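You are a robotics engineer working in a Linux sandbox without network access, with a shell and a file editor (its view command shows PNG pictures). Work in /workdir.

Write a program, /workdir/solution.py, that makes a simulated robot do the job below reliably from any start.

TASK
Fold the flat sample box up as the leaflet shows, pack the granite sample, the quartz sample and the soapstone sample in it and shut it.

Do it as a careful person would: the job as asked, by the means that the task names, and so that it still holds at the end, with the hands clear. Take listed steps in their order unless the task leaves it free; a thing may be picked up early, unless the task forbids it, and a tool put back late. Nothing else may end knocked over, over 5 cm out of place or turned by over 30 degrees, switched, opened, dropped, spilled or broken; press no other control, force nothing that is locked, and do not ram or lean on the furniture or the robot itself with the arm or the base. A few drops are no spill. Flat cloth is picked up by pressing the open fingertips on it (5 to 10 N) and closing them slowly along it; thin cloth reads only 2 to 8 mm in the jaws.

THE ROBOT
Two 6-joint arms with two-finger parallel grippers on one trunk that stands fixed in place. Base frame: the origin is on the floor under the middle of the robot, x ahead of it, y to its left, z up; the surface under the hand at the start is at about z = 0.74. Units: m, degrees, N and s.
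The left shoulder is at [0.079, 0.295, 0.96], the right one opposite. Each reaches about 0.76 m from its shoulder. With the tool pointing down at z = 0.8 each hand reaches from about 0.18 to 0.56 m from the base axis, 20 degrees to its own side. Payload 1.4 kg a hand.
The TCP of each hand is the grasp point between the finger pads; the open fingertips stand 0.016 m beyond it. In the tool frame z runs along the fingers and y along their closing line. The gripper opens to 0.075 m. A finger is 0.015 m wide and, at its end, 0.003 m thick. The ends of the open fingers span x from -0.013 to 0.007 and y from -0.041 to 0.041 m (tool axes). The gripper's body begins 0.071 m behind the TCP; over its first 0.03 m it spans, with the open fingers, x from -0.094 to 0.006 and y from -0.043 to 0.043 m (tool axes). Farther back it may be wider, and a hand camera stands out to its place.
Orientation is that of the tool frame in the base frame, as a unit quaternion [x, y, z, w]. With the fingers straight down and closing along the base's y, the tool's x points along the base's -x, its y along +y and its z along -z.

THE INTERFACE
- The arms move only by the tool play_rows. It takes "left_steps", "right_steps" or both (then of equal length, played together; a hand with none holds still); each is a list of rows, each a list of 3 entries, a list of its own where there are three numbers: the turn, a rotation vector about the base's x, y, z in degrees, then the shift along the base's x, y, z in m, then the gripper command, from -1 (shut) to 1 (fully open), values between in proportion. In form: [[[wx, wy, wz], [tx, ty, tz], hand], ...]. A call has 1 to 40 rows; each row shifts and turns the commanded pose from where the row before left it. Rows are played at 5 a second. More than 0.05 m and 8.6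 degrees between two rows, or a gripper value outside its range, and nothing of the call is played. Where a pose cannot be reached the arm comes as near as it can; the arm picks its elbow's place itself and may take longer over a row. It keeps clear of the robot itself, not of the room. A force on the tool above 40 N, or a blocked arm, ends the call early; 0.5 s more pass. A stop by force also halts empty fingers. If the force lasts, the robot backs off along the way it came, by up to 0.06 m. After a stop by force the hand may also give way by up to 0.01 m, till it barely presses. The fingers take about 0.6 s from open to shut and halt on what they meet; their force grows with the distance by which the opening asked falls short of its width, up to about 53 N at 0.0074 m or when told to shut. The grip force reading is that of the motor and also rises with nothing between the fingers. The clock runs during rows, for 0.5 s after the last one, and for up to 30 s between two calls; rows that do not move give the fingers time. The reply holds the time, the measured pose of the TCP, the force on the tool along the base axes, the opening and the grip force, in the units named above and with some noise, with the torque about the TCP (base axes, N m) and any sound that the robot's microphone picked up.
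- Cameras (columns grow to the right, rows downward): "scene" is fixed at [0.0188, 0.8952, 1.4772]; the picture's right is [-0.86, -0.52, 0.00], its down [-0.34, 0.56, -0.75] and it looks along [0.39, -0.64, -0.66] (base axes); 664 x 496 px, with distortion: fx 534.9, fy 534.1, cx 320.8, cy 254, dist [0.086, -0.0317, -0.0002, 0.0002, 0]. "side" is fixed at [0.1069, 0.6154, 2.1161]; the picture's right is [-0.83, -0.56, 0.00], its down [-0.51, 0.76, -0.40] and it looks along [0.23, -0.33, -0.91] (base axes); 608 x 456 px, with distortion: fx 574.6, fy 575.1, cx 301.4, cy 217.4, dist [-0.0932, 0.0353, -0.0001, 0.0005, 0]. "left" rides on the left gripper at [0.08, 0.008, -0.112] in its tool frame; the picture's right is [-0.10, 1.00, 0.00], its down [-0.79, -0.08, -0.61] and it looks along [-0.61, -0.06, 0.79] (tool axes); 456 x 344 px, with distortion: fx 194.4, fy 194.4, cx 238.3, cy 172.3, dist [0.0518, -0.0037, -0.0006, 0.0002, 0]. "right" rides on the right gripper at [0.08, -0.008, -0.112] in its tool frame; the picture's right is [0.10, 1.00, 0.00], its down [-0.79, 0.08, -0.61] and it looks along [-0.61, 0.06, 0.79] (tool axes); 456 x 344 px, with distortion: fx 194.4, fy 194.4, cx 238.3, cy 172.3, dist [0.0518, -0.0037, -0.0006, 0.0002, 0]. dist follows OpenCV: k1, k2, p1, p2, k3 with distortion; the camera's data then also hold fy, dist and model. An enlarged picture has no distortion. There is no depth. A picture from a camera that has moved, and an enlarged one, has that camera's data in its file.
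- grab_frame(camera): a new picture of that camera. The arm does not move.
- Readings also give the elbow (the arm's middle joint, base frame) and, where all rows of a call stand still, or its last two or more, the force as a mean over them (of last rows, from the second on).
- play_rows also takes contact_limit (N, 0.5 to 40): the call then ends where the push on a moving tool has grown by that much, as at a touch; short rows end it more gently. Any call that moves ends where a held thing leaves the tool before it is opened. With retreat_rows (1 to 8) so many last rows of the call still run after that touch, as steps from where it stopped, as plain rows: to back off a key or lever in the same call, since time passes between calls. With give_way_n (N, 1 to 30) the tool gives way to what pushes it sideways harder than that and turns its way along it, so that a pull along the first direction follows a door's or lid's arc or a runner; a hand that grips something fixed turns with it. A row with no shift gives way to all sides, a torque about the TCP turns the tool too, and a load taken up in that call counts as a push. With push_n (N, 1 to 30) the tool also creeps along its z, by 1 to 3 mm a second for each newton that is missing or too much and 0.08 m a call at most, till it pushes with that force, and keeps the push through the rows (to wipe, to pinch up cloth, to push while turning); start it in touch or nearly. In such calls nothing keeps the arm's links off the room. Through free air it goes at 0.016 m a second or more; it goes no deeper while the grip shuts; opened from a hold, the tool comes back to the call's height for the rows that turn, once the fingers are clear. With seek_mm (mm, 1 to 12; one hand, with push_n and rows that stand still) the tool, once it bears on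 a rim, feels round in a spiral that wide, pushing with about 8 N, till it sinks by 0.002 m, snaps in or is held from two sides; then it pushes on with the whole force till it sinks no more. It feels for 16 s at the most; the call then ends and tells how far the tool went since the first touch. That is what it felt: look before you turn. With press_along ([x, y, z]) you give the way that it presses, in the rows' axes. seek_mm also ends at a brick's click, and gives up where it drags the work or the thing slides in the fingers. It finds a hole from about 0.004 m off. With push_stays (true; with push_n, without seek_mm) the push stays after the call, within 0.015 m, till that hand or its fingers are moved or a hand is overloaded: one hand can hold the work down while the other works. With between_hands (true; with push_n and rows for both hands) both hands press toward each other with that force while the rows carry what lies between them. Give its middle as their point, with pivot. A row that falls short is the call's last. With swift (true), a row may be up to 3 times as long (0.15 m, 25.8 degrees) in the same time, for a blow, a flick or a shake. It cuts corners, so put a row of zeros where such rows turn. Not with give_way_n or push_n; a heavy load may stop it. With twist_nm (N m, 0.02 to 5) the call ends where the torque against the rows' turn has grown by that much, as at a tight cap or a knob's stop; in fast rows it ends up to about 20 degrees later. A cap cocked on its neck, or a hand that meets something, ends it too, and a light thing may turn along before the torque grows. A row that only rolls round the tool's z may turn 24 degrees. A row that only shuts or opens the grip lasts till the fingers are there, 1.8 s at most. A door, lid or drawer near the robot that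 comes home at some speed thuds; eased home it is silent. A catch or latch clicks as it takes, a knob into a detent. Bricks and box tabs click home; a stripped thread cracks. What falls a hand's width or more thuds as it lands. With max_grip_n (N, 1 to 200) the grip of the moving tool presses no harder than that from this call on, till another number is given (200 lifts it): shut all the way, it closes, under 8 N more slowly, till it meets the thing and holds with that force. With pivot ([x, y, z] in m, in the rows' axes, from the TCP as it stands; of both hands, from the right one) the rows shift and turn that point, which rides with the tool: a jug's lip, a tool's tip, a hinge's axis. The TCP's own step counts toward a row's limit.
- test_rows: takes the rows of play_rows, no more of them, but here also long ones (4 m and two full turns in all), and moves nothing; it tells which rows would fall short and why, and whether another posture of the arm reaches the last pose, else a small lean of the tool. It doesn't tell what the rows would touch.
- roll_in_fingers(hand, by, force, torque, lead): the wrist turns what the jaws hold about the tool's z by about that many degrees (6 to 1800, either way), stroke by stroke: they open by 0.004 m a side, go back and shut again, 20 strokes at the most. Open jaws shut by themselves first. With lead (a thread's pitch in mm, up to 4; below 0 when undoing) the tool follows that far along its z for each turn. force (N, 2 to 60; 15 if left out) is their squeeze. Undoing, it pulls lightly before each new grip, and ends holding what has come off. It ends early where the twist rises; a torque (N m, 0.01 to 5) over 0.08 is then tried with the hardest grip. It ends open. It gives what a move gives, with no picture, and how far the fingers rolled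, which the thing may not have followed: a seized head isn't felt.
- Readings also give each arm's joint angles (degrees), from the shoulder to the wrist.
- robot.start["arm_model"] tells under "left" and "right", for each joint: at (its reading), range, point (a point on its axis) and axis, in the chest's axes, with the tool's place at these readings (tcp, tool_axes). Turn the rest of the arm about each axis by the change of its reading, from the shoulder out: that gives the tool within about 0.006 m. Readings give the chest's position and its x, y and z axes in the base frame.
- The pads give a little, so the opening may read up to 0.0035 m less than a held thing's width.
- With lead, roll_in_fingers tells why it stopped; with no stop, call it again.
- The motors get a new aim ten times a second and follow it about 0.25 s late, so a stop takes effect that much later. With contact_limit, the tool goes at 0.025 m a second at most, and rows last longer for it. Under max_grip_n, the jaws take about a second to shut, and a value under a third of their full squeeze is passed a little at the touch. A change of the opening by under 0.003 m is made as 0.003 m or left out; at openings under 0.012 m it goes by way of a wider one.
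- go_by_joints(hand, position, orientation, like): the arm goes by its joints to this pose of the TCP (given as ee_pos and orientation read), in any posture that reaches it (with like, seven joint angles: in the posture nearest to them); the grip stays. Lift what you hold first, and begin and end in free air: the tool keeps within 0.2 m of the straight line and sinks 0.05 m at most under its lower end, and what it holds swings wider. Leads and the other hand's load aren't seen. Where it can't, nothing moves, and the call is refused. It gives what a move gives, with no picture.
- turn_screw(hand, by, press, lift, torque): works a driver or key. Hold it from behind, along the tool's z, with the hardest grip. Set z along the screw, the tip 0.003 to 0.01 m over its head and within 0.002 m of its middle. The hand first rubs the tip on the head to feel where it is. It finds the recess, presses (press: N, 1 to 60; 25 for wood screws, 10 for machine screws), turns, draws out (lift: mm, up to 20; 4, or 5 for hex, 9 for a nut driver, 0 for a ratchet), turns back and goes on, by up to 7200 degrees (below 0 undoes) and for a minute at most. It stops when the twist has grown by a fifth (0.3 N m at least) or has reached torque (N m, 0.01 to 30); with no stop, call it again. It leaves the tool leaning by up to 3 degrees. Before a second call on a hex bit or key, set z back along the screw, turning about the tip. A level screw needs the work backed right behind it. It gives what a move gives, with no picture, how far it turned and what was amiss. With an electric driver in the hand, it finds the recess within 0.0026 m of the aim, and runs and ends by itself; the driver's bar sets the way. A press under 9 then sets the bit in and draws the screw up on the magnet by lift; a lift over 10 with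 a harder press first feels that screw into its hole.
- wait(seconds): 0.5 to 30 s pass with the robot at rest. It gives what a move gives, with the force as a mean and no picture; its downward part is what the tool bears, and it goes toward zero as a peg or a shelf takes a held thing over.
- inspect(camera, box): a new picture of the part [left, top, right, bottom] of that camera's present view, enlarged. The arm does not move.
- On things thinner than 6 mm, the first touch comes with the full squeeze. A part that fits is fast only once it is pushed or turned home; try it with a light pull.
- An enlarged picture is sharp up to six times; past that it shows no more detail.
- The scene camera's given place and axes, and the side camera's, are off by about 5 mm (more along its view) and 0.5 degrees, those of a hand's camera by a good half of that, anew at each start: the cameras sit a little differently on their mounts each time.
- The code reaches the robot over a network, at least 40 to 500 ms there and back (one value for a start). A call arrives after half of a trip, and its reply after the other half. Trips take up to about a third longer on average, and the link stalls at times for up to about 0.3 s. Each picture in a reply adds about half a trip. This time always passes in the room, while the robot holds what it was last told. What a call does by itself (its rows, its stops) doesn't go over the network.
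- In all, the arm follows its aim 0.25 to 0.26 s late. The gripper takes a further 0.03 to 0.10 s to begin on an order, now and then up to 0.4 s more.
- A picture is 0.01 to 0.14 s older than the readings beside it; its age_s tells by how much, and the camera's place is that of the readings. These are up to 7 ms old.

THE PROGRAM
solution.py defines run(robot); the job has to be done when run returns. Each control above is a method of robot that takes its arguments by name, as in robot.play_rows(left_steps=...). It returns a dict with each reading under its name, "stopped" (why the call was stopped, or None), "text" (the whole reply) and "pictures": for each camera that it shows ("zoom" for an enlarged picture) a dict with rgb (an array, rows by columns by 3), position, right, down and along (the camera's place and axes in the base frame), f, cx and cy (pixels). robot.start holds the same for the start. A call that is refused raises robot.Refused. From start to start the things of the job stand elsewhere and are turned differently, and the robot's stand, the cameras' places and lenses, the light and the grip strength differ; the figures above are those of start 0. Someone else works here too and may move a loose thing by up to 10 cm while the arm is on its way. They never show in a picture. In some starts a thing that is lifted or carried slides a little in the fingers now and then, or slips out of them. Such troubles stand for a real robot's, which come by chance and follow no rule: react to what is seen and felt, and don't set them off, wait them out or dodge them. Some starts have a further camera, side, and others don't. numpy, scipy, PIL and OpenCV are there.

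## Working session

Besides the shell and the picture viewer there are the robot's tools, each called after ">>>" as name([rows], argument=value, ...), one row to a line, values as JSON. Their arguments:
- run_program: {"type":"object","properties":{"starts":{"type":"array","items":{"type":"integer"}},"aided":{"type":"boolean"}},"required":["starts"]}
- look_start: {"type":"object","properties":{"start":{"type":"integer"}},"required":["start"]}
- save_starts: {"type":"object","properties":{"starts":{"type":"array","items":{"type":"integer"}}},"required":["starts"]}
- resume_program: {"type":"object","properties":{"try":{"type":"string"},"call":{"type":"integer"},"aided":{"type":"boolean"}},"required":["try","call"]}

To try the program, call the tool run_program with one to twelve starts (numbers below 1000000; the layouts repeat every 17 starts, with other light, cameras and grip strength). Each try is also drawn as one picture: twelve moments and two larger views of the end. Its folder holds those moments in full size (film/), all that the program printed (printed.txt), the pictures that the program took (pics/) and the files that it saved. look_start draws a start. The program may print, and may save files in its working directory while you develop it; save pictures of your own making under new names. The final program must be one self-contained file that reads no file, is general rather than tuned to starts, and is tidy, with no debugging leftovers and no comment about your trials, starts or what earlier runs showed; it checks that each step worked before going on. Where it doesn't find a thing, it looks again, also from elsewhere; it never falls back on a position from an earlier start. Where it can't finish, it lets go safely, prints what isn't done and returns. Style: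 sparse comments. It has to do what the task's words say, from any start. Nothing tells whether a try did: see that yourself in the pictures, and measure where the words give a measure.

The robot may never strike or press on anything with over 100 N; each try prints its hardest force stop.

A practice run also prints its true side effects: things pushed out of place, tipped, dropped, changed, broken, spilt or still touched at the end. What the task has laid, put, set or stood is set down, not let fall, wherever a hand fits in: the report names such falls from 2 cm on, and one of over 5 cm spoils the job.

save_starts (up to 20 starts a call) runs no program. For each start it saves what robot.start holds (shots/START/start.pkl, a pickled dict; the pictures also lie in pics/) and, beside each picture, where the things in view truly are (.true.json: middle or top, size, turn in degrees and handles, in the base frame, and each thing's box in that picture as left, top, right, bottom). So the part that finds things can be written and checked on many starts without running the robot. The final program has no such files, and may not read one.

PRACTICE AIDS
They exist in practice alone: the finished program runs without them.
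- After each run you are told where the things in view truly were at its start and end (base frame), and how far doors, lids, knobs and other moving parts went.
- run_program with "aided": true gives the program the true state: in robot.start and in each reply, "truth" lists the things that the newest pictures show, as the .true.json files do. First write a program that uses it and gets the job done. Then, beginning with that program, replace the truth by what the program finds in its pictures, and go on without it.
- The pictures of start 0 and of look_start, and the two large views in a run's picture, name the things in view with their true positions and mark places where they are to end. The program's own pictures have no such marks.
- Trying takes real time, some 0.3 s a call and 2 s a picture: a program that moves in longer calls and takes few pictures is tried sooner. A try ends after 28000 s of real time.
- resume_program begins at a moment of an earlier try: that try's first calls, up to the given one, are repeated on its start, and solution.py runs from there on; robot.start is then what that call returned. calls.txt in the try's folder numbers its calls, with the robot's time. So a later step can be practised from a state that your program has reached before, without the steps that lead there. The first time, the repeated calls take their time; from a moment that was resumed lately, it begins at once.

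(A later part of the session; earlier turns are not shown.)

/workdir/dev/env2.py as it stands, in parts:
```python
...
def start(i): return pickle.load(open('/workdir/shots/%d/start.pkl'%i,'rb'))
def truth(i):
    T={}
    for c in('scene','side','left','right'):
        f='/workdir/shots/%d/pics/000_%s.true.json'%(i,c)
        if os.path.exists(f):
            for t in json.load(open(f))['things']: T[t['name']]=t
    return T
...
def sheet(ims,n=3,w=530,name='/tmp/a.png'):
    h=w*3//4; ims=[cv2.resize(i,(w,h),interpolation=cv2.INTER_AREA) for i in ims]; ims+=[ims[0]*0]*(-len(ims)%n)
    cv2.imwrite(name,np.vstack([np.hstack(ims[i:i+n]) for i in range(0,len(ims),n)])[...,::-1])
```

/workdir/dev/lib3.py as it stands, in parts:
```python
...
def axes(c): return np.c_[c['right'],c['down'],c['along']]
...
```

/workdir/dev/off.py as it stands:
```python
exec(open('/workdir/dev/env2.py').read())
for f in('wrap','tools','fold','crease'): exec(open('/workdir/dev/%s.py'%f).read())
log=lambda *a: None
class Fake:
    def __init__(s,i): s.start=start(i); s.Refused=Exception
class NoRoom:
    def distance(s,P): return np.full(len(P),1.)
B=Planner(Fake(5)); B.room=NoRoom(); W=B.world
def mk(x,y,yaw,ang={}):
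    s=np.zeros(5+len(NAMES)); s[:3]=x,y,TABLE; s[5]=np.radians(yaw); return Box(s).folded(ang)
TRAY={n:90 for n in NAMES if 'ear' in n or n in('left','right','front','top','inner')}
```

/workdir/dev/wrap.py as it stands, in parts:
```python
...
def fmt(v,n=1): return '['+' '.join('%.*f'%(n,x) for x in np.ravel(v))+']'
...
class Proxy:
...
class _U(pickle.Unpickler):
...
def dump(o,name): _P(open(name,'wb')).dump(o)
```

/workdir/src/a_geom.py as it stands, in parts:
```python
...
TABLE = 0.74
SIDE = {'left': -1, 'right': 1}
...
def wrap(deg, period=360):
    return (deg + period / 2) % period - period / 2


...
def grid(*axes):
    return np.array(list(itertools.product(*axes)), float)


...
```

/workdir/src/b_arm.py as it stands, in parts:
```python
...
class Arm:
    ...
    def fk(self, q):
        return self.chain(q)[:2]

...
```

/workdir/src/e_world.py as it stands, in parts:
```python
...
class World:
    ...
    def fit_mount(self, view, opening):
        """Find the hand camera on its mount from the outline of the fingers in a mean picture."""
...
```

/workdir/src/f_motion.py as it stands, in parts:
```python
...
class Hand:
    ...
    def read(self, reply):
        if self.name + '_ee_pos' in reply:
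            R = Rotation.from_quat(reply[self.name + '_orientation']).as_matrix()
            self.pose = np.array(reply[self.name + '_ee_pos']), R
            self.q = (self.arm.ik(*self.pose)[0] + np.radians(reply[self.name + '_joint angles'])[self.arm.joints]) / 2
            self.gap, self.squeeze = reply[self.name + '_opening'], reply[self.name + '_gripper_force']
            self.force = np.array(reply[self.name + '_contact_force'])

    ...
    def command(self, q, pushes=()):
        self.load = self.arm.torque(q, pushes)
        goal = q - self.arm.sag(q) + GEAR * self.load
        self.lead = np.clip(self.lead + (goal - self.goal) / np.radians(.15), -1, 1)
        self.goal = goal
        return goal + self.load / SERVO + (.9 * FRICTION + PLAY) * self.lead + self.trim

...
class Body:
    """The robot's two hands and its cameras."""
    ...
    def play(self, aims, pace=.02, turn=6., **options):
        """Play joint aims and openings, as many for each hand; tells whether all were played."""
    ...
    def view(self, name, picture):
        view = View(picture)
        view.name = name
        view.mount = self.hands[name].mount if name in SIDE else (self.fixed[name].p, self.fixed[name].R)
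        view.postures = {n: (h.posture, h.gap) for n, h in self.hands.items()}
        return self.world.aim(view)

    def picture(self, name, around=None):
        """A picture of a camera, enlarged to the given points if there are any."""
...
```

```bash
cd /workdir; cat > dev/env3.py <<'EOF'
exec(open('/workdir/dev/env2.py').read())
exec(open('/workdir/dev/wrap.py').read())
log=print
def load(path):
    u=_U(open(path,'rb')); u.robot=None; return u.load()
def surveys(): return {int(f.split('start')[-1].split('/')[0]):f for f in sorted(glob.glob('/workdir/runs/*/survey.pkl'))}
EOF
python3 - <<'EOF'
exec(open('/workdir/dev/env3.py').read())
ims=[]
for s,f in surveys().items():
    B,V,T=load(f); print(s,[(v.name,tuple(v.size)) for v in V][:8],len(V))
    L=[v for v in V if v.name=='left']; R=[v for v in V if v.name=='right']; S=[v for v in V if v.name=='scene']
    ims+=[S[-2].rgb,L[1].rgb,L[2].rgb,R[2].rgb]
sheet(ims,4,400)
EOF
cat runs/057_start0/log.txt
```

```text
0 [('scene', (np.int64(664), np.int64(496))), ('right', (np.int64(456), np.int64(344))), ('left', (np.int64(456), np.int64(344))), ('side', (np.int64(608), np.int64(456))), ('left', (np.int64(456), np.int64(344))), ('right', (np.int64(456), np.int64(344))), ('scene', (np.int64(664), np.int64(498))), ('side', (np.int64(608), np.int64(454)))] 18
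1 [('scene', (np.int64(664), np.int64(496))), ('right', (np.int64(456), np.int64(344))), ('left', (np.int64(456), np.int64(344))), ('side', (np.int64(608), np.int64(456))), ('left', (np.int64(456), np.int64(344))), ('right', (np.int64(456), np.int64(344))), ('scene', (np.int64(664), np.int64(498))), ('side', (np.int64(608), np.int64(454)))] 18
11 [('scene', (np.int64(664), np.int64(496))), ('right', (np.int64(456), np.int64(344))), ('left', (np.int64(456), np.int64(344))), ('side', (np.int64(608), np.int64(456))), ('left', (np.int64(456), np.int64(344))), ('right', (np.int64(456), np.int64(344))), ('scene', (np.int64(664), np.int64(498))), ('side', (np.int64(608), np.int64(454)))] 18
12 [('scene', (np.int64(664), np.int64(496))), ('right', (np.int64(456), np.int64(344))), ('left', (np.int64(456), np.int64(344))), ('side', (np.int64(608), np.int64(456))), ('left', (np.int64(456), np.int64(344))), ('right', (np.int64(456), np.int64(344))), ('scene', (np.int64(664), np.int64(498))), ('side', (np.int64(608), np.int64(454)))] 18
4 [('scene', (np.int64(664), np.int64(496))), ('right', (np.int64(456), np.int64(344))), ('left', (np.int64(456), np.int64(344))), ('side', (np.int64(608), np.int64(456))), ('left', (np.int64(456), np.int64(344))), ('right', (np.int64(456), np.int64(344))), ('scene', (np.int64(664), np.int64(498))), ('side', (np.int64(608), np.int64(454)))] 18
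9 [('scene', (np.int64(664), np.int64(496))), ('right', (np.int64(456), np.int64(344))), ('left', (np.int64(456), np.int64(344))), ('side', (np.int64(608), np.int64(456))), ('left', (np.int64(456), np.int64(344))), ('right', (np.int64(456), np.int64(344))), ('scene', (np.int64(664), np.int64(498))), ('side', (np.int64(608), np.int64(454)))] 18
left -18.61779465823372
   #1 play_rows   {'left hand out of reach, approached as far as the arm can': 'row 5 (row 5: joint 4 at its end (1 is at the shoulder); short by 0.004 m and 0.0 degrees)'}
right -15.722560510295862
   #2 play_rows   {'right hand out of reach, approached as far as the arm can': 'row 5 (row 5: joint 4 at its end (1 is at the shoulder); short by 0.031 m and 2.0 degrees)'}
left -19.977785431643966
   #7 play_rows   {'left hand out of reach, approached as far as the arm can': 'row 1 (row 1: joint 4 at its end (1 is at the shoulder); short by 0.022 m and 2.0 degrees)'}
right -34.109726731570504
   #8 play_rows   {'right hand out of reach, approached as far as the arm can': 'row 1 (row 1: joint 4 at its end (1 is at the shoulder); short by 0.013 m and 2.0 degrees)'}
left 0.07714421699428431
   #13 play_rows   {'left hand out of reach, approached as far as the arm can': 'row 11 (row 11: joint 4 at its end (1 is at the shoulder); short by 0.009 m and 1.0 degrees)'}
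right 2.0293076828692462
```

View /tmp/a.png

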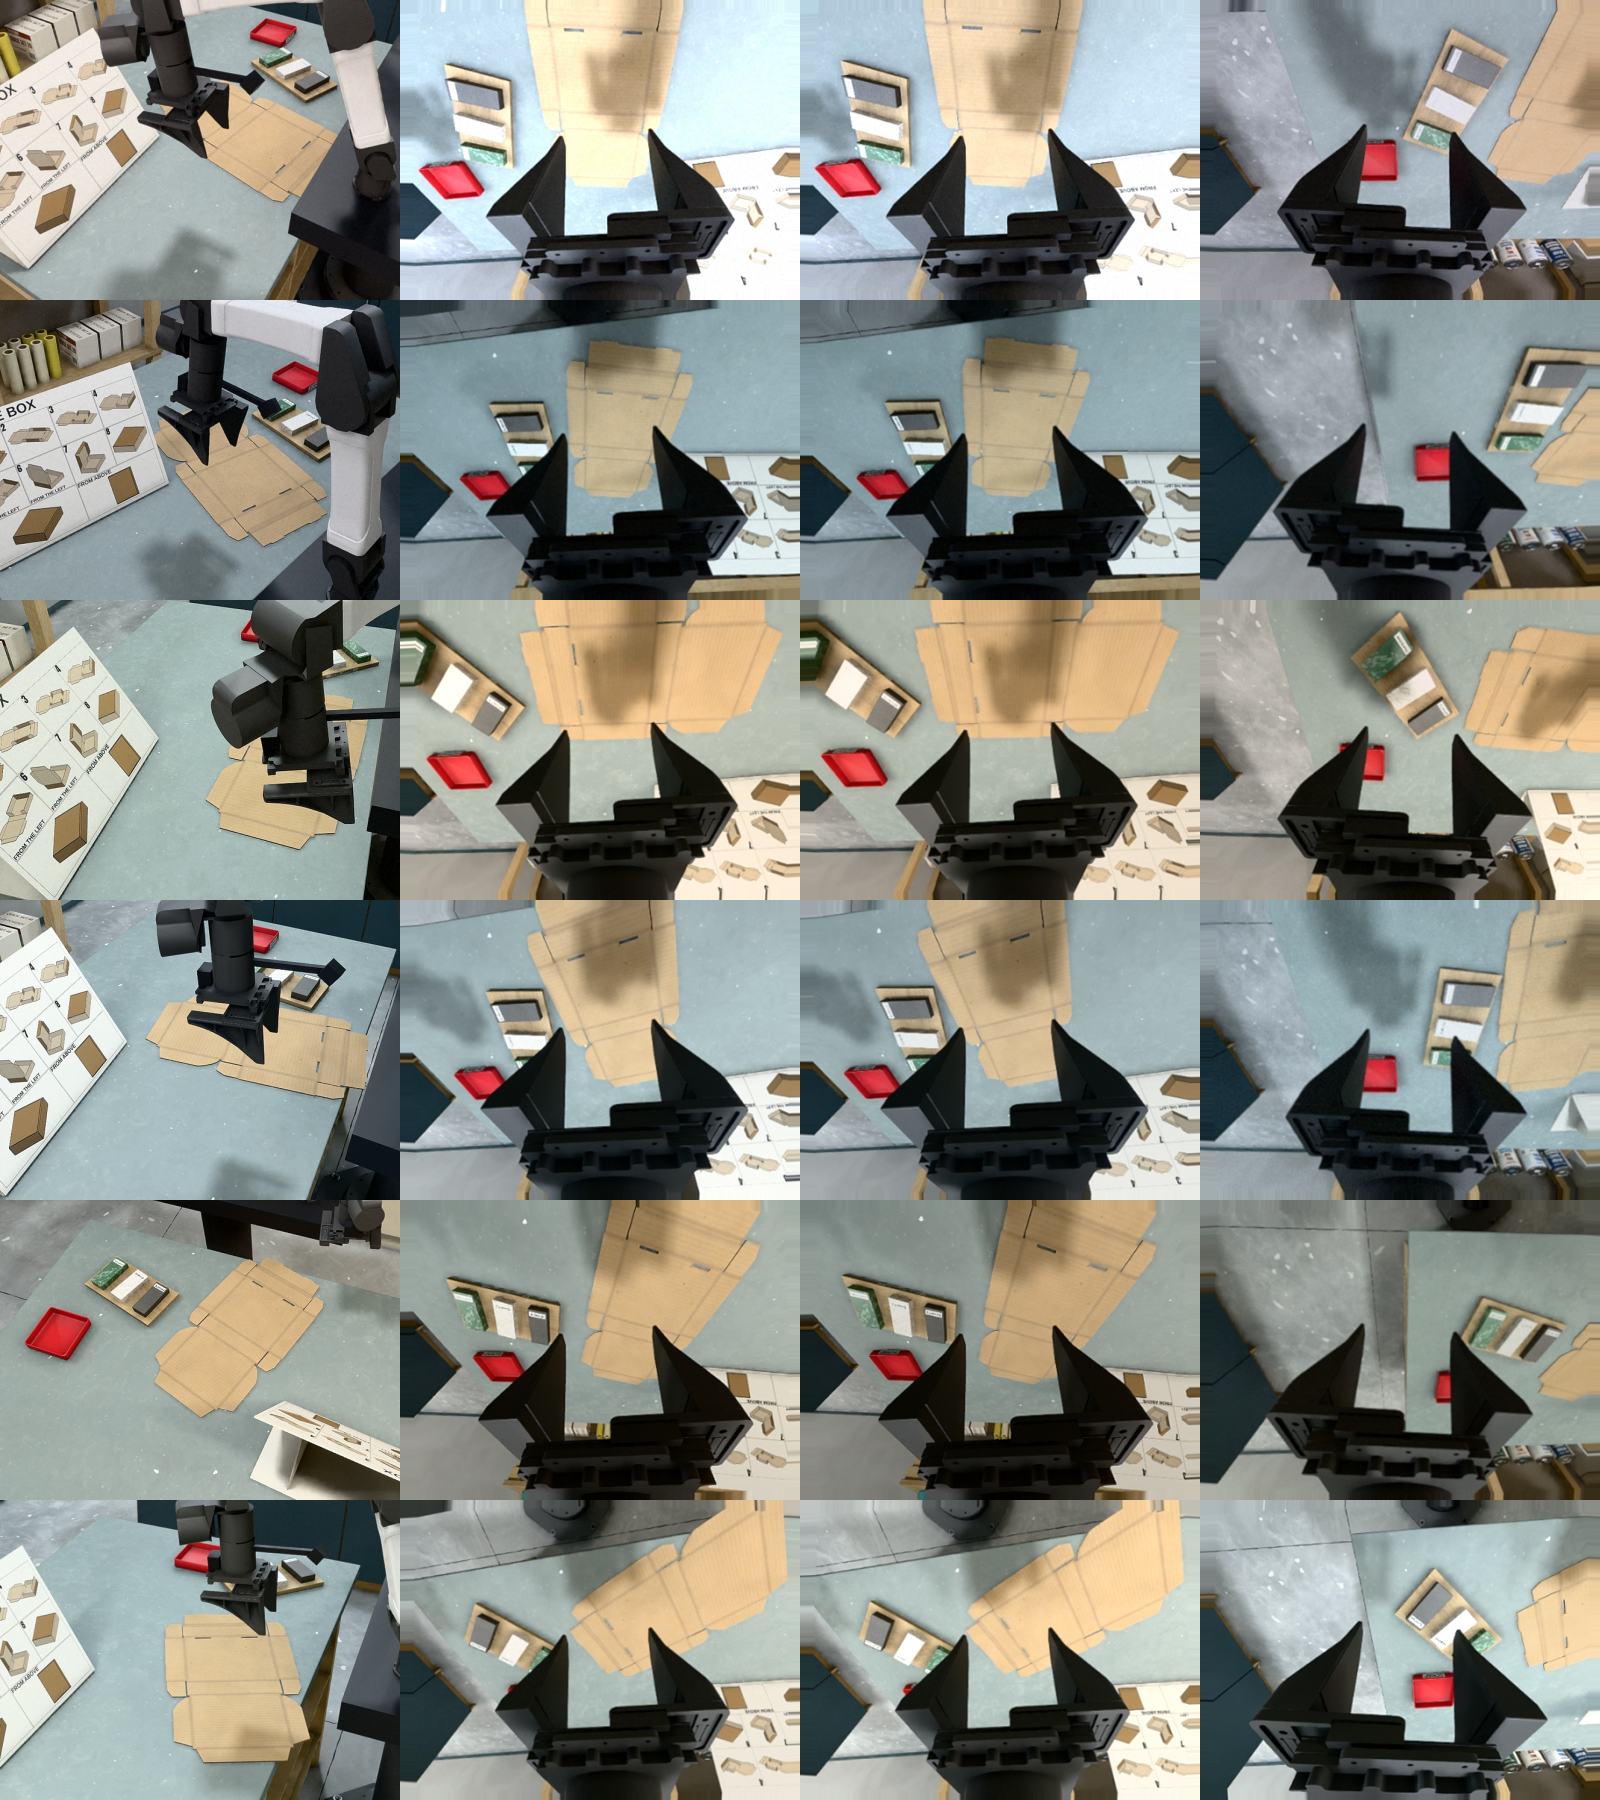

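```bash
cd /workdir; python3 - <<'EOF'
exec(open('/workdir/dev/off.py').read())
for h in SIDE:
    print(h,np.degrees(B.hands[h].q).round(), B.hands[h].arm.axes[0])
A=B.hands['left'].arm
for q in ([0,-10,85,55,90,0],[0,10,85,65,90,0],[0,5,85,70,90,0],[0,15,75,65,90,0],[0,0,95,75,90,0],[0,20,70,70,90,0],[0,25,65,70,90,0]):
    p,R=A.fk(np.radians(q)); c=p+R@B.hands['left'].mount[0]; print(q,p,'tilt %.0f'%np.degrees(np.arcsin(R[0,2])),'cam',c)
for i in range(17):
    T=truth(i); s=start(i); print(i,fmt(s['pictures']['scene']['position'],2),'side' in s['pictures'],[(fmt(t['centre'],2),fmt(t['size'],2),t['yaw']) for n,t in T.items() if n=='leaflet'])
print(json.dumps(truth(0)['leaflet']),[n for n in truth(0) if 'box' not in n])
EOF
```

```text
left [28. 10. 88. 82. 90. 28.] [ 0.  0. -1.]
right [34. 21. 86. 73. 90. 34.] [0. 0. 1.]
[0, -10, 85, 55, 90, 0] [0.4112 0.2999 1.1533] tilt 50 cam [0.2745 0.3075 1.164 ]
[0, 10, 85, 65, 90, 0] [0.4161 0.2999 1.0176] tilt 20 cam [0.3031 0.3075 1.0953]
[0, 5, 85, 70, 90, 0] [0.389  0.2999 1.0422] tilt 20 cam [0.276  0.3075 1.1199]
[0, 15, 75, 65, 90, 0] [0.4551 0.2999 1.0387] tilt 25 cam [0.3358 0.3075 1.1062]
[0, 0, 95, 75, 90, 0] [0.3278 0.2999 1.0182] tilt 10 cam [0.23   0.3075 1.1143]
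[0, 20, 70, 70, 90, 0] [0.4563 0.2999 1.0273] tilt 20 cam [0.3433 0.3075 1.105 ]
[0, 25, 65, 70, 90, 0] [0.4776 0.2999 1.0185] tilt 20 cam [0.3645 0.3075 1.0962]
0 [0.02 0.90 1.48] True []
1 [-0.04 0.77 1.52] True []
2 [0.08 1.26 1.69] True []
3 [0.13 1.01 1.43] True []
4 [1.06 0.52 1.77] True []
5 [-0.14 0.95 1.43] True []
6 [0.43 1.07 1.54] True []
7 [0.15 1.37 1.73] True []
8 [0.01 0.64 1.57] True []
9 [0.06 1.38 1.63] True []
10 [0.07 -0.54 1.71] True []
11 [0.19 1.00 1.44] True []
12 [0.15 0.98 1.45] True []
13 [0.02 0.88 1.54] True []
14 [0.77 0.72 1.59] True []
15 [-0.15 0.89 1.44] True []
16 [0.09 0.96 1.51] True []Traceback (most recent call last):
  File "<stdin>", line 9, in <module>
KeyError: 'leaflet'
```

```bash
cd /workdir; cat - <<'EOF' | ./mk.sh
def run(robot):
    robot=Proxy(robot); B=Body(robot); W=B.world; V=[]
    for h in SIDE: W.fit_mount(B.view(h,robot.start['pictures'][h]),B.hands[h].gap)
    V+=[B.view(c,p) for c,p in robot.start['pictures'].items()]
    NEAR,FAR=(0,95,75),(10,85,65)
    for h,a,pitch in (('right',5,NEAR),('left',30,NEAR),('left',25,FAR),('left',-5,FAR),('left',-30,FAR),('left',-25,NEAR),('left',-60,NEAR),('right',25,FAR),('right',50,NEAR),('right',-10,NEAR)):
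        H=B.hands[h]; q0=H.posture; q1=np.radians([a,*pitch,90,0])
        B.play({h:[(H.command(q0+(q1-q0)*t),None) for t in np.linspace(0,1,int(abs(q1-q0).max()/.08)+2)[1:]]},pace=.045,turn=8)
        if a!=-10: V+=[B.picture(h)]
    V+=[B.picture(c,grid((.2,.8),(-.4,.7),[TABLE])) for c in B.fixed]
    dump((B,V,robot.T),'survey.pkl')
EOF
rm runs/057*/survey.pkl
```

```text
(no output)
```

>>> run_program(starts=[0,1,4,9,11,12,14,15])

```text
start 0: the program ran to its end; ended at 24 s after 21 calls; force stops 0; side effects: none; picture: runs/058_start0/film.png
truly, at the start (base frame, m): flat sample box middle [0.327, 0.181, 0.741], turned -100.0 degrees; granite sample middle [0.325, -0.084, 0.764], turned -21.0 degrees; flat sample box inside top [0.329, 0.181, 0.743], turned -100.0 degrees; quartz sample middle [0.396, -0.114, 0.764], turned -26.0 degrees; soapstone sample middle [0.468, -0.145, 0.764], turned -22.0 degrees; stone sample board middle [0.396, -0.114, 0.747], turned -23.0 degrees; flat sample box left side middle [0.348, 0.298, 0.741], turned to 0.0 degrees (shut 90.0, open 0.0); flat sample box back wall middle [0.429, 0.163, 0.741], turned to -0.0 degrees (shut 90.0, open 0.0); flat sample box front wall middle [0.225, 0.2, 0.741], turned to -0.0 degrees (shut 90.0, open 0.0); flat sample box left back ear middle [0.449, 0.28, 0.741], turned to 0.0 degrees (shut 90.0, open 0.0); flat sample box left front ear middle [0.244, 0.316, 0.741], turned to -0.0 degrees (shut 90.0, open 0.0); flat sample box wall top middle [0.201, 0.204, 0.741], turned to -0.0 degrees (shut 90.0, open 0.0); flat sample box right side middle [0.306, 0.065, 0.741], turned to 0.0 degrees (shut 90.0, open 0.0); flat sample box inner wall middle [0.177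, 0.208, 0.741], turned to -0.0 degrees (shut 90.0, open 0.0); flat sample box right back ear middle [0.407, 0.047, 0.741], turned to 0.0 degrees (shut 90.0, open 0.0); flat sample box right front ear middle [0.203, 0.084, 0.741], turned to -0.0 degrees (shut 90.0, open 0.0)
truly, at the end (base frame, m): flat sample box middle [0.327, 0.181, 0.741], turned -100.0 degrees; granite sample middle [0.325, -0.084, 0.764], turned -21.0 degrees; flat sample box inside top [0.329, 0.181, 0.743], turned -100.0 degrees; quartz sample middle [0.396, -0.114, 0.764], turned -26.0 degrees; soapstone sample middle [0.468, -0.145, 0.764], turned -22.0 degrees; flat sample box left front ear middle [0.244, 0.316, 0.741], turned to -0.0 degrees (shut 90.0, open 0.0); scrap tray middle [0.55, -0.295, 0.753], turned -90.0 degrees; stone sample board middle [0.396, -0.114, 0.747], turned -23.0 degrees; flat sample box left side middle [0.348, 0.298, 0.741], turned to 0.0 degrees (shut 90.0, open 0.0); flat sample box inner wall middle [0.177, 0.208, 0.741], turned to -0.0 degrees (shut 90.0, open 0.0); flat sample box wall top middle [0.201, 0.204, 0.741], turned to -0.0 degrees (shut 90.0, open 0.0); flat sample box front wall middle [0.225, 0.2, 0.741], turned to -0.0 degrees (shut 90.0, open 0.0); flat sample box left back ear middle [0.449, 0.28, 0.741], turned to 0.0 degrees (shut 90.0, open 0.0)
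truly, parts that move: flat sample box left side turns from 90 (shut) to 0 (open) degrees: 0 at the start, 0 to 0 on the way, 0 at the end; flat sample box back wall turns from 90 (shut) to 0 (open) degrees: -0 at the start, -0 to -0 on the way, -0 at the end; flat sample box front wall turns from 90 (shut) to 0 (open) degrees: -0 at the start, -0 to -0 on the way, -0 at the end; flat sample box left back ear turns from 90 (shut) to 0 (open) degrees: 0 at the start, 0 to 0 on the way, 0 at the end; flat sample box left front ear turns from 90 (shut) to 0 (open) degrees: -0 at the start, -0 to -0 on the way, -0 at the end; flat sample box wall top turns from 90 (shut) to 0 (open) degrees: -0 at the start, -0 to -0 on the way, -0 at the end; flat sample box right side turns from 90 (shut) to 0 (open) degrees: 0 at the start, 0 to 0 on the way, 0 at the end; flat sample box inner wall turns from 90 (shut) to 0 (open) degrees: -0 at the start, -0 to -0 on the way, -0 at the end

start 1: the program ran to its end; ended at 30 s after 21 calls; force stops 0; side effects: none; picture: runs/058_start1/film.png
truly, at the start (base frame, m): flat sample box middle [0.413, 0.115, 0.741], turned -102.0 degrees; granite sample middle [0.371, -0.132, 0.764], turned -4.0 degrees; flat sample box inside top [0.415, 0.114, 0.743], turned -102.0 degrees; quartz sample middle [0.449, -0.14, 0.764], turned -9.0 degrees; soapstone sample middle [0.527, -0.147, 0.764], turned -5.0 degrees; flat sample box right front ear middle [0.286, 0.021, 0.741], turned to -0.0 degrees (shut 90.0, open 0.0); flat sample box inner wall middle [0.264, 0.146, 0.741], turned to 0.0 degrees (shut 90.0, open 0.0); flat sample box wall top middle [0.288, 0.141, 0.741], turned to -0.0 degrees (shut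 90.0, open 0.0); flat sample box front wall middle [0.312, 0.136, 0.741], turned to -0.0 degrees (shut 90.0, open 0.0); flat sample box right side middle [0.389, -0.001, 0.741], turned to 0.0 degrees (shut 90.0, open 0.0); flat sample box left front ear middle [0.335, 0.252, 0.741], turned to -0.0 degrees (shut 90.0, open 0.0); flat sample box left side middle [0.438, 0.23, 0.741], turned to 0.0 degrees (shut 90.0, open 0.0); flat sample box right back ear middle [0.489, -0.022, 0.741], turned to 0.0 degrees (shut 90.0, open 0.0); flat sample box back wall middle [0.514, 0.093, 0.741], turned to -0.0 degrees (shut 90.0, open 0.0); stone sample board middle [0.449, -0.14, 0.747], turned -6.0 degrees; scrap tray middle [0.6, -0.345, 0.753], turned -90.0 degrees
truly, at the end (base frame, m): flat sample box middle [0.413, 0.115, 0.741], turned -102.0 degrees; granite sample middle [0.371, -0.132, 0.764], turned -4.0 degrees; flat sample box inside top [0.415, 0.114, 0.743], turned -102.0 degrees; quartz sample middle [0.449, -0.14, 0.764], turned -9.0 degrees; soapstone sample middle [0.527, -0.147, 0.764], turned -5.0 degrees; stone sample board middle [0.449, -0.14, 0.747], turned -6.0 degrees; scrap tray middle [0.6, -0.345, 0.753], turned -90.0 degrees; flat sample box left front ear middle [0.335, 0.252, 0.741], turned to -0.0 degrees (shut 90.0, open 0.0); flat sample box right side middle [0.389, -0.001, 0.741], turned to 0.0 degrees (shut 90.0, open 0.0)
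truly, parts that move: flat sample box right front ear turns from 90 (shut) to 0 (open) degrees: -0 at the start, -0 to -0 on the way, -0 at the end; flat sample box inner wall turns from 90 (shut) to 0 (open) degrees: 0 at the start, 0 to 0 on the way, 0 at the end; flat sample box wall top turns from 90 (shut) to 0 (open) degrees: -0 at the start, -0 to -0 on the way, -0 at the end; flat sample box front wall turns from 90 (shut) to 0 (open) degrees: -0 at the start, -0 to -0 on the way, -0 at the end; flat sample box right side turns from 90 (shut) to 0 (open) degrees: 0 at the start, 0 to 0 on the way, 0 at the end; flat sample box left front ear turns from 90 (shut) to 0 (open) degrees: -0 at the start, -0 to -0 on the way, -0 at the end; flat sample box left side turns from 90 (shut) to 0 (open) degrees: 0 at the start, 0 to 0 on the way, 0 at the end; flat sample box right back ear turns from 90 (shut) to 0 (open) degrees: 0 at the start, 0 to 0 on the way, 0 at the end

start 4: the program ran to its end; ended at 23 s after 21 calls; force stops 0; side effects: none; picture: runs/058_start4/film.png
truly, at the start (base frame, m): flat sample box middle [0.419, 0.265, 0.741], turned -108.0 degrees; granite sample middle [0.484, -0.012, 0.764], turned -104.0 degrees; flat sample box inside top [0.42, 0.264, 0.743], turned -108.0 degrees; quartz sample middle [0.462, -0.086, 0.764], turned -109.0 degrees; soapstone sample middle [0.441, -0.161, 0.764], turned -105.0 degrees; flat sample box right front ear middle [0.282, 0.185, 0.741], turned to -0.0 degrees (shut 90.0, open 0.0); flat sample box right side middle [0.383, 0.152, 0.741], turned to 0.0 degrees (shut 90.0, open 0.0); flat sample box front wall middle [0.32, 0.296, 0.741], turned to -0.0 degrees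 (shut 90.0, open 0.0); flat sample box wall top middle [0.297, 0.304, 0.741], turned to -0.0 degrees (shut 90.0, open 0.0); flat sample box inner wall middle [0.273, 0.311, 0.741], turned to -0.0 degrees (shut 90.0, open 0.0); flat sample box right back ear middle [0.48, 0.121, 0.741], turned to 0.0 degrees (shut 90.0, open 0.0); flat sample box back wall middle [0.517, 0.233, 0.741], turned to -0.0 degrees (shut 90.0, open 0.0); flat sample box left front ear middle [0.354, 0.409, 0.741], turned to -0.0 degrees (shut 90.0, open 0.0); flat sample box left side middle [0.455, 0.377, 0.741], turned to 0.0 degrees (shut 90.0, open 0.0); flat sample box right lid wing middle [0.58, 0.099, 0.741], turned to 0.0 degrees (shut 90.0, open 0.0); flat sample box left back ear middle [0.552, 0.346, 0.741], turned to 0.0 degrees (shut 90.0, open 0.0)
truly, at the end (base frame, m): flat sample box middle [0.419, 0.265, 0.741], turned -108.0 degrees; granite sample middle [0.484, -0.012, 0.764], turned -104.0 degrees; flat sample box inside top [0.42, 0.264, 0.743], turned -108.0 degrees; quartz sample middle [0.462, -0.086, 0.764], turned -109.0 degrees; soapstone sample middle [0.441, -0.161, 0.764], turned -105.0 degrees; flat sample box left front ear middle [0.354, 0.409, 0.741], turned to -0.0 degrees (shut 90.0, open 0.0); flat sample box inner wall middle [0.273, 0.311, 0.741], turned to -0.0 degrees (shut 90.0, open 0.0); flat sample box wall top middle [0.297, 0.304, 0.741], turned to -0.0 degrees (shut 90.0, open 0.0); stone sample board middle [0.462, -0.086, 0.747], turned -106.0 degrees; flat sample box front wall middle [0.32, 0.296, 0.741], turned to -0.0 degrees (shut 90.0, open 0.0); flat sample box left side middle [0.455, 0.377, 0.741], turned to 0.0 degrees (shut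 90.0, open 0.0)
truly, parts that move: flat sample box right front ear turns from 90 (shut) to 0 (open) degrees: -0 at the start, -0 to -0 on the way, -0 at the end; flat sample box right side turns from 90 (shut) to 0 (open) degrees: 0 at the start, 0 to 0 on the way, 0 at the end; flat sample box front wall turns from 90 (shut) to 0 (open) degrees: -0 at the start, -0 to -0 on the way, -0 at the end; flat sample box wall top turns from 90 (shut) to 0 (open) degrees: -0 at the start, -0 to -0 on the way, -0 at the end; flat sample box inner wall turns from 90 (shut) to 0 (open) degrees: -0 at the start, -0 to -0 on the way, -0 at the end; flat sample box right back ear turns from 90 (shut) to 0 (open) degrees: 0 at the start, 0 to 0 on the way, 0 at the end; flat sample box back wall turns from 90 (shut) to 0 (open) degrees: -0 at the start, -0 to -0 on the way, -0 at the end; flat sample box left front ear turns from 90 (shut) to 0 (open) degrees: -0 at the start, -0 to -0 on the way, -0 at the end

start 9: the program ran to its end; ended at 23 s after 21 calls; force stops 0; side effects: none; picture: runs/058_start9/film.png
truly, at the start (base frame, m): flat sample box middle [0.433, 0.241, 0.741], turned 25.0 degrees; granite sample middle [0.39, -0.161, 0.764], turned 47.0 degrees; flat sample box inside top [0.433, 0.242, 0.743], turned 25.0 degrees; quartz sample middle [0.445, -0.106, 0.764], turned 42.0 degrees; soapstone sample middle [0.501, -0.051, 0.764], turned 46.0 degrees; flat sample box left side middle [0.326, 0.191, 0.741], turned to 0.0 degrees (shut 90.0, open 0.0); stone sample board middle [0.445, -0.106, 0.747], turned 45.0 degrees; flat sample box left front ear middle [0.371, 0.095, 0.741], turned to -0.0 degrees (shut 90.0, open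 0.0); flat sample box left back ear middle [0.283, 0.284, 0.741], turned to 0.0 degrees (shut 90.0, open 0.0); flat sample box front wall middle [0.477, 0.147, 0.741], turned to -0.0 degrees (shut 90.0, open 0.0); flat sample box back wall middle [0.39, 0.334, 0.741], turned to -0.0 degrees (shut 90.0, open 0.0); flat sample box wall top middle [0.488, 0.125, 0.741], turned to -0.0 degrees (shut 90.0, open 0.0); flat sample box left lid wing middle [0.249, 0.38, 0.741], turned to 0.0 degrees (shut 90.0, open 0.0); flat sample box inner wall middle [0.498, 0.103, 0.741], turned to 0.0 degrees (shut 90.0, open 0.0); flat sample box lid middle [0.348, 0.423, 0.741], turned to -0.0 degrees (shut 90.0, open 0.0); flat sample box right side middle [0.54, 0.291, 0.741], turned to 0.0 degrees (shut 90.0, open 0.0)
truly, at the end (base frame, m): flat sample box middle [0.433, 0.241, 0.741], turned 25.0 degrees; granite sample middle [0.39, -0.161, 0.764], turned 47.0 degrees; flat sample box inside top [0.433, 0.242, 0.743], turned 25.0 degrees; quartz sample middle [0.445, -0.106, 0.764], turned 42.0 degrees; soapstone sample middle [0.501, -0.051, 0.764], turned 46.0 degrees; flat sample box lid flap middle [0.308, 0.508, 0.741], turned to 0.0 degrees (shut 90.0, open 0.0); flat sample box left lid wing middle [0.249, 0.38, 0.741], turned to 0.0 degrees (shut 90.0, open 0.0); flat sample box lid middle [0.348, 0.423, 0.741], turned to -0.0 degrees (shut 90.0, open 0.0); flat sample box left back ear middle [0.283, 0.284, 0.741], turned to 0.0 degrees (shut 90.0, open 0.0); flat sample box right lid wing middle [0.445, 0.472, 0.741], turned to 0.0 degrees (shut 90.0, open 0.0); stone sample board middle [0.445, -0.106, 0.747], turned 45.0 degrees; flat sample box back wall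 middle [0.39, 0.334, 0.741], turned to -0.0 degrees (shut 90.0, open 0.0); flat sample box right back ear middle [0.497, 0.384, 0.741], turned to 0.0 degrees (shut 90.0, open 0.0)
truly, parts that move: flat sample box left side turns from 90 (shut) to 0 (open) degrees: 0 at the start, 0 to 0 on the way, 0 at the end; flat sample box left front ear turns from 90 (shut) to 0 (open) degrees: -0 at the start, -0 to -0 on the way, -0 at the end; flat sample box left back ear turns from 90 (shut) to 0 (open) degrees: 0 at the start, 0 to 0 on the way, 0 at the end; flat sample box front wall turns from 90 (shut) to 0 (open) degrees: -0 at the start, -0 to -0 on the way, -0 at the end; flat sample box back wall turns from 90 (shut) to 0 (open) degrees: -0 at the start, -0 to -0 on the way, -0 at the end; flat sample box wall top turns from 90 (shut) to 0 (open) degrees: -0 at the start, -0 to -0 on the way, -0 at the end; flat sample box left lid wing turns from 90 (shut) to 0 (open) degrees: 0 at the start, 0 to 0 on the way, 0 at the end; flat sample box inner wall turns from 90 (shut) to 0 (open) degrees: 0 at the start, 0 to 0 on the way, 0 at the end

start 11: the program ran to its end; ended at 25 s after 21 calls; force stops 0; side effects: none; picture: runs/058_start11/film.png
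truly, at the start (base frame, m): flat sample box middle [0.335, 0.148, 0.741], turned -2.0 degrees; granite sample middle [0.385, -0.128, 0.764], turned -137.0 degrees; flat sample box inside top [0.335, 0.15, 0.743], turned -2.0 degrees; quartz sample middle [0.325, -0.178, 0.764], turned -142.0 degrees; soapstone sample middle [0.266, -0.229, 0.764], turned -138.0 degrees; flat sample box front wall middle [0.332, 0.045, 0.741], turned to -0.0 degrees (shut 90.0, open 0.0); flat sample box left side middle [0.217, 0.151, 0.741], turned to 0.0 degrees (shut 90.0, open 0.0); flat sample box wall top middle [0.332, 0.02, 0.741], turned to -0.0 degrees (shut 90.0, open 0.0); flat sample box left front ear middle [0.214, 0.046, 0.741], turned to -0.0 degrees (shut 90.0, open 0.0); flat sample box inner wall middle [0.331, -0.004, 0.741], turned to 0.0 degrees (shut 90.0, open 0.0); flat sample box back wall middle [0.338, 0.251, 0.741], turned to -0.0 degrees (shut 90.0, open 0.0); flat sample box right side middle [0.454, 0.145, 0.741], turned to 0.0 degrees (shut 90.0, open 0.0); flat sample box left back ear middle [0.221, 0.254, 0.741], turned to 0.0 degrees (shut 90.0, open 0.0); flat sample box right front ear middle [0.45, 0.039, 0.741], turned to -0.0 degrees (shut 90.0, open 0.0); stone sample board middle [0.325, -0.178, 0.747], turned -139.0 degrees; flat sample box right back ear middle [0.456, 0.247, 0.741], turned to 0.0 degrees (shut 90.0, open 0.0)
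truly, at the end (base frame, m): flat sample box middle [0.335, 0.148, 0.741], turned -2.0 degrees; granite sample middle [0.385, -0.128, 0.764], turned -137.0 degrees; flat sample box inside top [0.335, 0.15, 0.743], turned -2.0 degrees; quartz sample middle [0.325, -0.178, 0.764], turned -142.0 degrees; soapstone sample middle [0.266, -0.229, 0.764], turned -138.0 degrees; stone sample board middle [0.325, -0.178, 0.747], turned -139.0 degrees; flat sample box lid flap middle [0.344, 0.443, 0.741], turned to 0.0 degrees (shut 90.0, open 0.0); flat sample box left lid wing middle [0.233, 0.355, 0.741], turned to 0.0 degrees (shut 90.0, open 0.0); scrap tray middle [0.55, -0.295, 0.753], turned -90.0 degrees; flat sample box lid middle [0.341, 0.349, 0.741], turned to 0.0 degrees (shut 90.0, open 0.0); flat sample box left back ear middle [0.221, 0.254, 0.741], turned to 0.0 degrees (shut 90.0, open 0.0); flat sample box right lid wing middle [0.45, 0.349, 0.741], turned to 0.0 degrees (shut 90.0, open 0.0); flat sample box back wall middle [0.338, 0.251, 0.741], turned to -0.0 degrees (shut 90.0, open 0.0); flat sample box inner wall middle [0.331, -0.004, 0.741], turned to 0.0 degrees (shut 90.0, open 0.0)
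truly, parts that move: flat sample box front wall turns from 90 (shut) to 0 (open) degrees: -0 at the start, -0 to -0 on the way, -0 at the end; flat sample box left side turns from 90 (shut) to 0 (open) degrees: 0 at the start, 0 to 0 on the way, 0 at the end; flat sample box wall top turns from 90 (shut) to 0 (open) degrees: -0 at the start, -0 to -0 on the way, -0 at the end; flat sample box left front ear turns from 90 (shut) to 0 (open) degrees: -0 at the start, -0 to -0 on the way, -0 at the end; flat sample box inner wall turns from 90 (shut) to 0 (open) degrees: 0 at the start, 0 to 0 on the way, 0 at the end; flat sample box back wall turns from 90 (shut) to 0 (open) degrees: -0 at the start, -0 to -0 on the way, -0 at the end; flat sample box right side turns from 90 (shut) to 0 (open) degrees: 0 at the start, 0 to 0 on the way, 0 at the end; flat sample box left back ear turns from 90 (shut) to 0 (open) degrees: 0 at the start, 0 to 0 on the way, 0 at the end

start 12: the program ran to its end; ended at 27 s after 21 calls; force stops 0; side effects: none; picture: runs/058_start12/film.png
truly, at the start (base frame, m): flat sample box middle [0.352, 0.138, 0.741], turned -81.0 degrees; granite sample middle [0.375, -0.08, 0.764], turned -4.0 degrees; flat sample box inside top [0.354, 0.138, 0.743], turned -81.0 degrees; quartz sample middle [0.453, -0.089, 0.764], turned -9.0 degrees; soapstone sample middle [0.53, -0.097, 0.764], turned -5.0 degrees; stone sample board middle [0.453, -0.089, 0.747], turned -6.0 degrees; flat sample box right front ear middle [0.268, 0.004, 0.741], turned to 0.0 degrees (shut 90.0, open 0.0); flat sample box right side middle [0.371, 0.021, 0.741], turned to 0.0 degrees (shut 90.0, open 0.0); flat sample box front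 wall middle [0.25, 0.121, 0.741], turned to -0.0 degrees (shut 90.0, open 0.0); flat sample box wall top middle [0.226, 0.117, 0.741], turned to -0.0 degrees (shut 90.0, open 0.0); flat sample box inner wall middle [0.202, 0.113, 0.741], turned to -0.0 degrees (shut 90.0, open 0.0); flat sample box left side middle [0.333, 0.254, 0.741], turned to 0.0 degrees (shut 90.0, open 0.0); flat sample box right back ear middle [0.473, 0.038, 0.741], turned to 0.0 degrees (shut 90.0, open 0.0); flat sample box left front ear middle [0.229, 0.237, 0.741], turned to 0.0 degrees (shut 90.0, open 0.0); flat sample box back wall middle [0.454, 0.154, 0.741], turned to -0.0 degrees (shut 90.0, open 0.0); flat sample box left back ear middle [0.435, 0.27, 0.741], turned to 0.0 degrees (shut 90.0, open 0.0)
truly, at the end (base frame, m): flat sample box middle [0.352, 0.138, 0.741], turned -81.0 degrees; granite sample middle [0.375, -0.08, 0.764], turned -4.0 degrees; flat sample box inside top [0.354, 0.138, 0.743], turned -81.0 degrees; quartz sample middle [0.453, -0.089, 0.764], turned -9.0 degrees; soapstone sample middle [0.53, -0.097, 0.764], turned -5.0 degrees; scrap tray middle [0.6, -0.295, 0.753], turned -90.0 degrees; stone sample board middle [0.453, -0.089, 0.747], turned -6.0 degrees; flat sample box left front ear middle [0.229, 0.237, 0.741], turned to 0.0 degrees (shut 90.0, open 0.0); flat sample box left side middle [0.333, 0.254, 0.741], turned to 0.0 degrees (shut 90.0, open 0.0); flat sample box left back ear middle [0.435, 0.27, 0.741], turned to 0.0 degrees (shut 90.0, open 0.0)
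truly, parts that move: flat sample box right front ear turns from 90 (shut) to 0 (open) degrees: 0 at the start, 0 to 0 on the way, 0 at the end; flat sample box right side turns from 90 (shut) to 0 (open) degrees: 0 at the start, 0 to 0 on the way, 0 at the end; flat sample box front wall turns from 90 (shut) to 0 (open) degrees: -0 at the start, -0 to -0 on the way, -0 at the end; flat sample box wall top turns from 90 (shut) to 0 (open) degrees: -0 at the start, -0 to -0 on the way, -0 at the end; flat sample box inner wall turns from 90 (shut) to 0 (open) degrees: -0 at the start, -0 to -0 on the way, -0 at the end; flat sample box left side turns from 90 (shut) to 0 (open) degrees: 0 at the start, 0 to 0 on the way, 0 at the end; flat sample box right back ear turns from 90 (shut) to 0 (open) degrees: 0 at the start, 0 to 0 on the way, 0 at the end; flat sample box left front ear turns from 90 (shut) to 0 (open) degrees: 0 at the start, 0 to 0 on the way, 0 at the end

start 14: the program ran to its end; ended at 22 s after 21 calls; force stops 0; side effects: none; picture: runs/058_start14/film.png
truly, at the start (base frame, m): flat sample box middle [0.324, 0.172, 0.741], turned 37.0 degrees; granite sample middle [0.321, -0.306, 0.764], turned 71.0 degrees; flat sample box inside top [0.323, 0.173, 0.743], turned 37.0 degrees; quartz sample middle [0.349, -0.233, 0.764], turned 66.0 degrees; soapstone sample middle [0.377, -0.16, 0.764], turned 70.0 degrees; stone sample board middle [0.349, -0.233, 0.747], turned 69.0 degrees; flat sample box front wall middle [0.386, 0.089, 0.741], turned to -0.0 degrees (shut 90.0, open 0.0); flat sample box left front ear middle [0.293, 0.017, 0.741], turned to 0.0 degrees (shut 90.0, open 0.0); flat sample box wall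 top middle [0.401, 0.069, 0.741], turned to -0.0 degrees (shut 90.0, open 0.0); flat sample box inner wall middle [0.416, 0.049, 0.741], turned to 0.0 degrees (shut 90.0, open 0.0); flat sample box left side middle [0.23, 0.101, 0.741], turned to 0.0 degrees (shut 90.0, open 0.0); flat sample box right front ear middle [0.482, 0.158, 0.741], turned to -0.0 degrees (shut 90.0, open 0.0); flat sample box back wall middle [0.263, 0.254, 0.741], turned to -0.0 degrees (shut 90.0, open 0.0); flat sample box right side middle [0.419, 0.242, 0.741], turned to 0.0 degrees (shut 90.0, open 0.0); flat sample box left back ear middle [0.168, 0.183, 0.741], turned to 0.0 degrees (shut 90.0, open 0.0); flat sample box right back ear middle [0.357, 0.324, 0.741], turned to 0.0 degrees (shut 90.0, open 0.0)
truly, at the end (base frame, m): flat sample box middle [0.324, 0.172, 0.741], turned 37.0 degrees; granite sample middle [0.321, -0.306, 0.764], turned 71.0 degrees; flat sample box inside top [0.323, 0.173, 0.743], turned 37.0 degrees; quartz sample middle [0.349, -0.233, 0.764], turned 66.0 degrees; soapstone sample middle [0.377, -0.16, 0.764], turned 70.0 degrees; stone sample board middle [0.349, -0.233, 0.747], turned 69.0 degrees; flat sample box lid flap middle [0.148, 0.408, 0.741], turned to 0.0 degrees (shut 90.0, open 0.0); flat sample box right lid wing middle [0.289, 0.4, 0.741], turned to 0.0 degrees (shut 90.0, open 0.0); flat sample box lid middle [0.204, 0.333, 0.741], turned to -0.0 degrees (shut 90.0, open 0.0); scrap tray middle [0.55, -0.345, 0.753], turned -90.0 degrees; flat sample box right back ear middle [0.357, 0.324, 0.741], turned to 0.0 degrees (shut 90.0, open 0.0); flat sample box left lid wing middle [0.115, 0.27, 0.741], turned to 0.0 degrees (shut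 90.0, open 0.0); flat sample box back wall middle [0.263, 0.254, 0.741], turned to -0.0 degrees (shut 90.0, open 0.0); flat sample box left back ear middle [0.168, 0.183, 0.741], turned to 0.0 degrees (shut 90.0, open 0.0)
truly, parts that move: flat sample box front wall turns from 90 (shut) to 0 (open) degrees: -0 at the start, -0 to -0 on the way, -0 at the end; flat sample box left front ear turns from 90 (shut) to 0 (open) degrees: 0 at the start, 0 to 0 on the way, 0 at the end; flat sample box wall top turns from 90 (shut) to 0 (open) degrees: -0 at the start, -0 to -0 on the way, -0 at the end; flat sample box inner wall turns from 90 (shut) to 0 (open) degrees: 0 at the start, 0 to 0 on the way, 0 at the end; flat sample box left side turns from 90 (shut) to 0 (open) degrees: 0 at the start, 0 to 0 on the way, 0 at the end; flat sample box right front ear turns from 90 (shut) to 0 (open) degrees: -0 at the start, -0 to -0 on the way, -0 at the end; flat sample box back wall turns from 90 (shut) to 0 (open) degrees: -0 at the start, -0 to -0 on the way, -0 at the end; flat sample box right side turns from 90 (shut) to 0 (open) degrees: 0 at the start, 0 to 0 on the way, 0 at the end

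start 15: the program ran to its end; ended at 20 s after 21 calls; force stops 0; side effects: none; picture: runs/058_start15/film.png
truly, at the start (base frame, m): flat sample box middle [0.413, 0.222, 0.741], turned -80.0 degrees; granite sample middle [0.405, -0.034, 0.764], turned 12.0 degrees; flat sample box inside top [0.414, 0.222, 0.743], turned -80.0 degrees; quartz sample middle [0.482, -0.02, 0.764], turned 7.0 degrees; soapstone sample middle [0.558, -0.006, 0.764], turned 11.0 degrees; flat sample box front wall middle [0.311, 0.204, 0.741], turned to -0.0 degrees (shut 90.0, open 0.0); flat sample box wall top middle [0.286, 0.2, 0.741], turned to -0.0 degrees (shut 90.0, open 0.0); flat sample box inner wall middle [0.262, 0.196, 0.741], turned to 0.0 degrees (shut 90.0, open 0.0); flat sample box left front ear middle [0.289, 0.32, 0.741], turned to -0.0 degrees (shut 90.0, open 0.0); flat sample box left side middle [0.392, 0.338, 0.741], turned to 0.0 degrees (shut 90.0, open 0.0); flat sample box right front ear middle [0.329, 0.088, 0.741], turned to -0.0 degrees (shut 90.0, open 0.0); flat sample box right side middle [0.433, 0.106, 0.741], turned to 0.0 degrees (shut 90.0, open 0.0); flat sample box back wall middle [0.514, 0.24, 0.741], turned to -0.0 degrees (shut 90.0, open 0.0); flat sample box left back ear middle [0.493, 0.356, 0.741], turned to 0.0 degrees (shut 90.0, open 0.0); flat sample box right back ear middle [0.534, 0.124, 0.741], turned to 0.0 degrees (shut 90.0, open 0.0); flat sample box lid middle [0.611, 0.257, 0.741], turned to 0.0 degrees (shut 90.0, open 0.0)
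truly, at the end (base frame, m): flat sample box middle [0.413, 0.222, 0.741], turned -80.0 degrees; granite sample middle [0.405, -0.034, 0.764], turned 12.0 degrees; flat sample box inside top [0.414, 0.222, 0.743], turned -80.0 degrees; quartz sample middle [0.482, -0.02, 0.764], turned 7.0 degrees; soapstone sample middle [0.558, -0.006, 0.764], turned 11.0 degrees; flat sample box left front ear middle [0.289, 0.32, 0.741], turned to -0.0 degrees (shut 90.0, open 0.0); flat sample box left side middle [0.392, 0.338, 0.741], turned to 0.0 degrees (shut 90.0, open 0.0); scrap tray middle [0.6, -0.195, 0.753], turned -90.0 degrees; flat sample box inner wall middle [0.262, 0.196, 0.741], turned to 0.0 degrees (shut 90.0, open 0.0); flat sample box wall top middle [0.286, 0.2, 0.741], turned to -0.0 degrees (shut 90.0, open 0.0); flat sample box front wall middle [0.311, 0.204, 0.741], turned to -0.0 degrees (shut 90.0, open 0.0); flat sample box left back ear middle [0.493, 0.356, 0.741], turned to 0.0 degrees (shut 90.0, open 0.0)
truly, parts that move: flat sample box front wall turns from 90 (shut) to 0 (open) degrees: -0 at the start, -0 to -0 on the way, -0 at the end; flat sample box wall top turns from 90 (shut) to 0 (open) degrees: -0 at the start, -0 to -0 on the way, -0 at the end; flat sample box inner wall turns from 90 (shut) to 0 (open) degrees: 0 at the start, 0 to 0 on the way, 0 at the end; flat sample box left front ear turns from 90 (shut) to 0 (open) degrees: -0 at the start, -0 to -0 on the way, -0 at the end; flat sample box left side turns from 90 (shut) to 0 (open) degrees: 0 at the start, 0 to 0 on the way, 0 at the end; flat sample box right front ear turns from 90 (shut) to 0 (open) degrees: -0 at the start, -0 to -0 on the way, -0 at the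 end; flat sample box right side turns from 90 (shut) to 0 (open) degrees: 0 at the start, 0 to 0 on the way, 0 at the end; flat sample box back wall turns from 90 (shut) to 0 (open) degrees: -0 at the start, -0 to -0 on the way, -0 at the end
```

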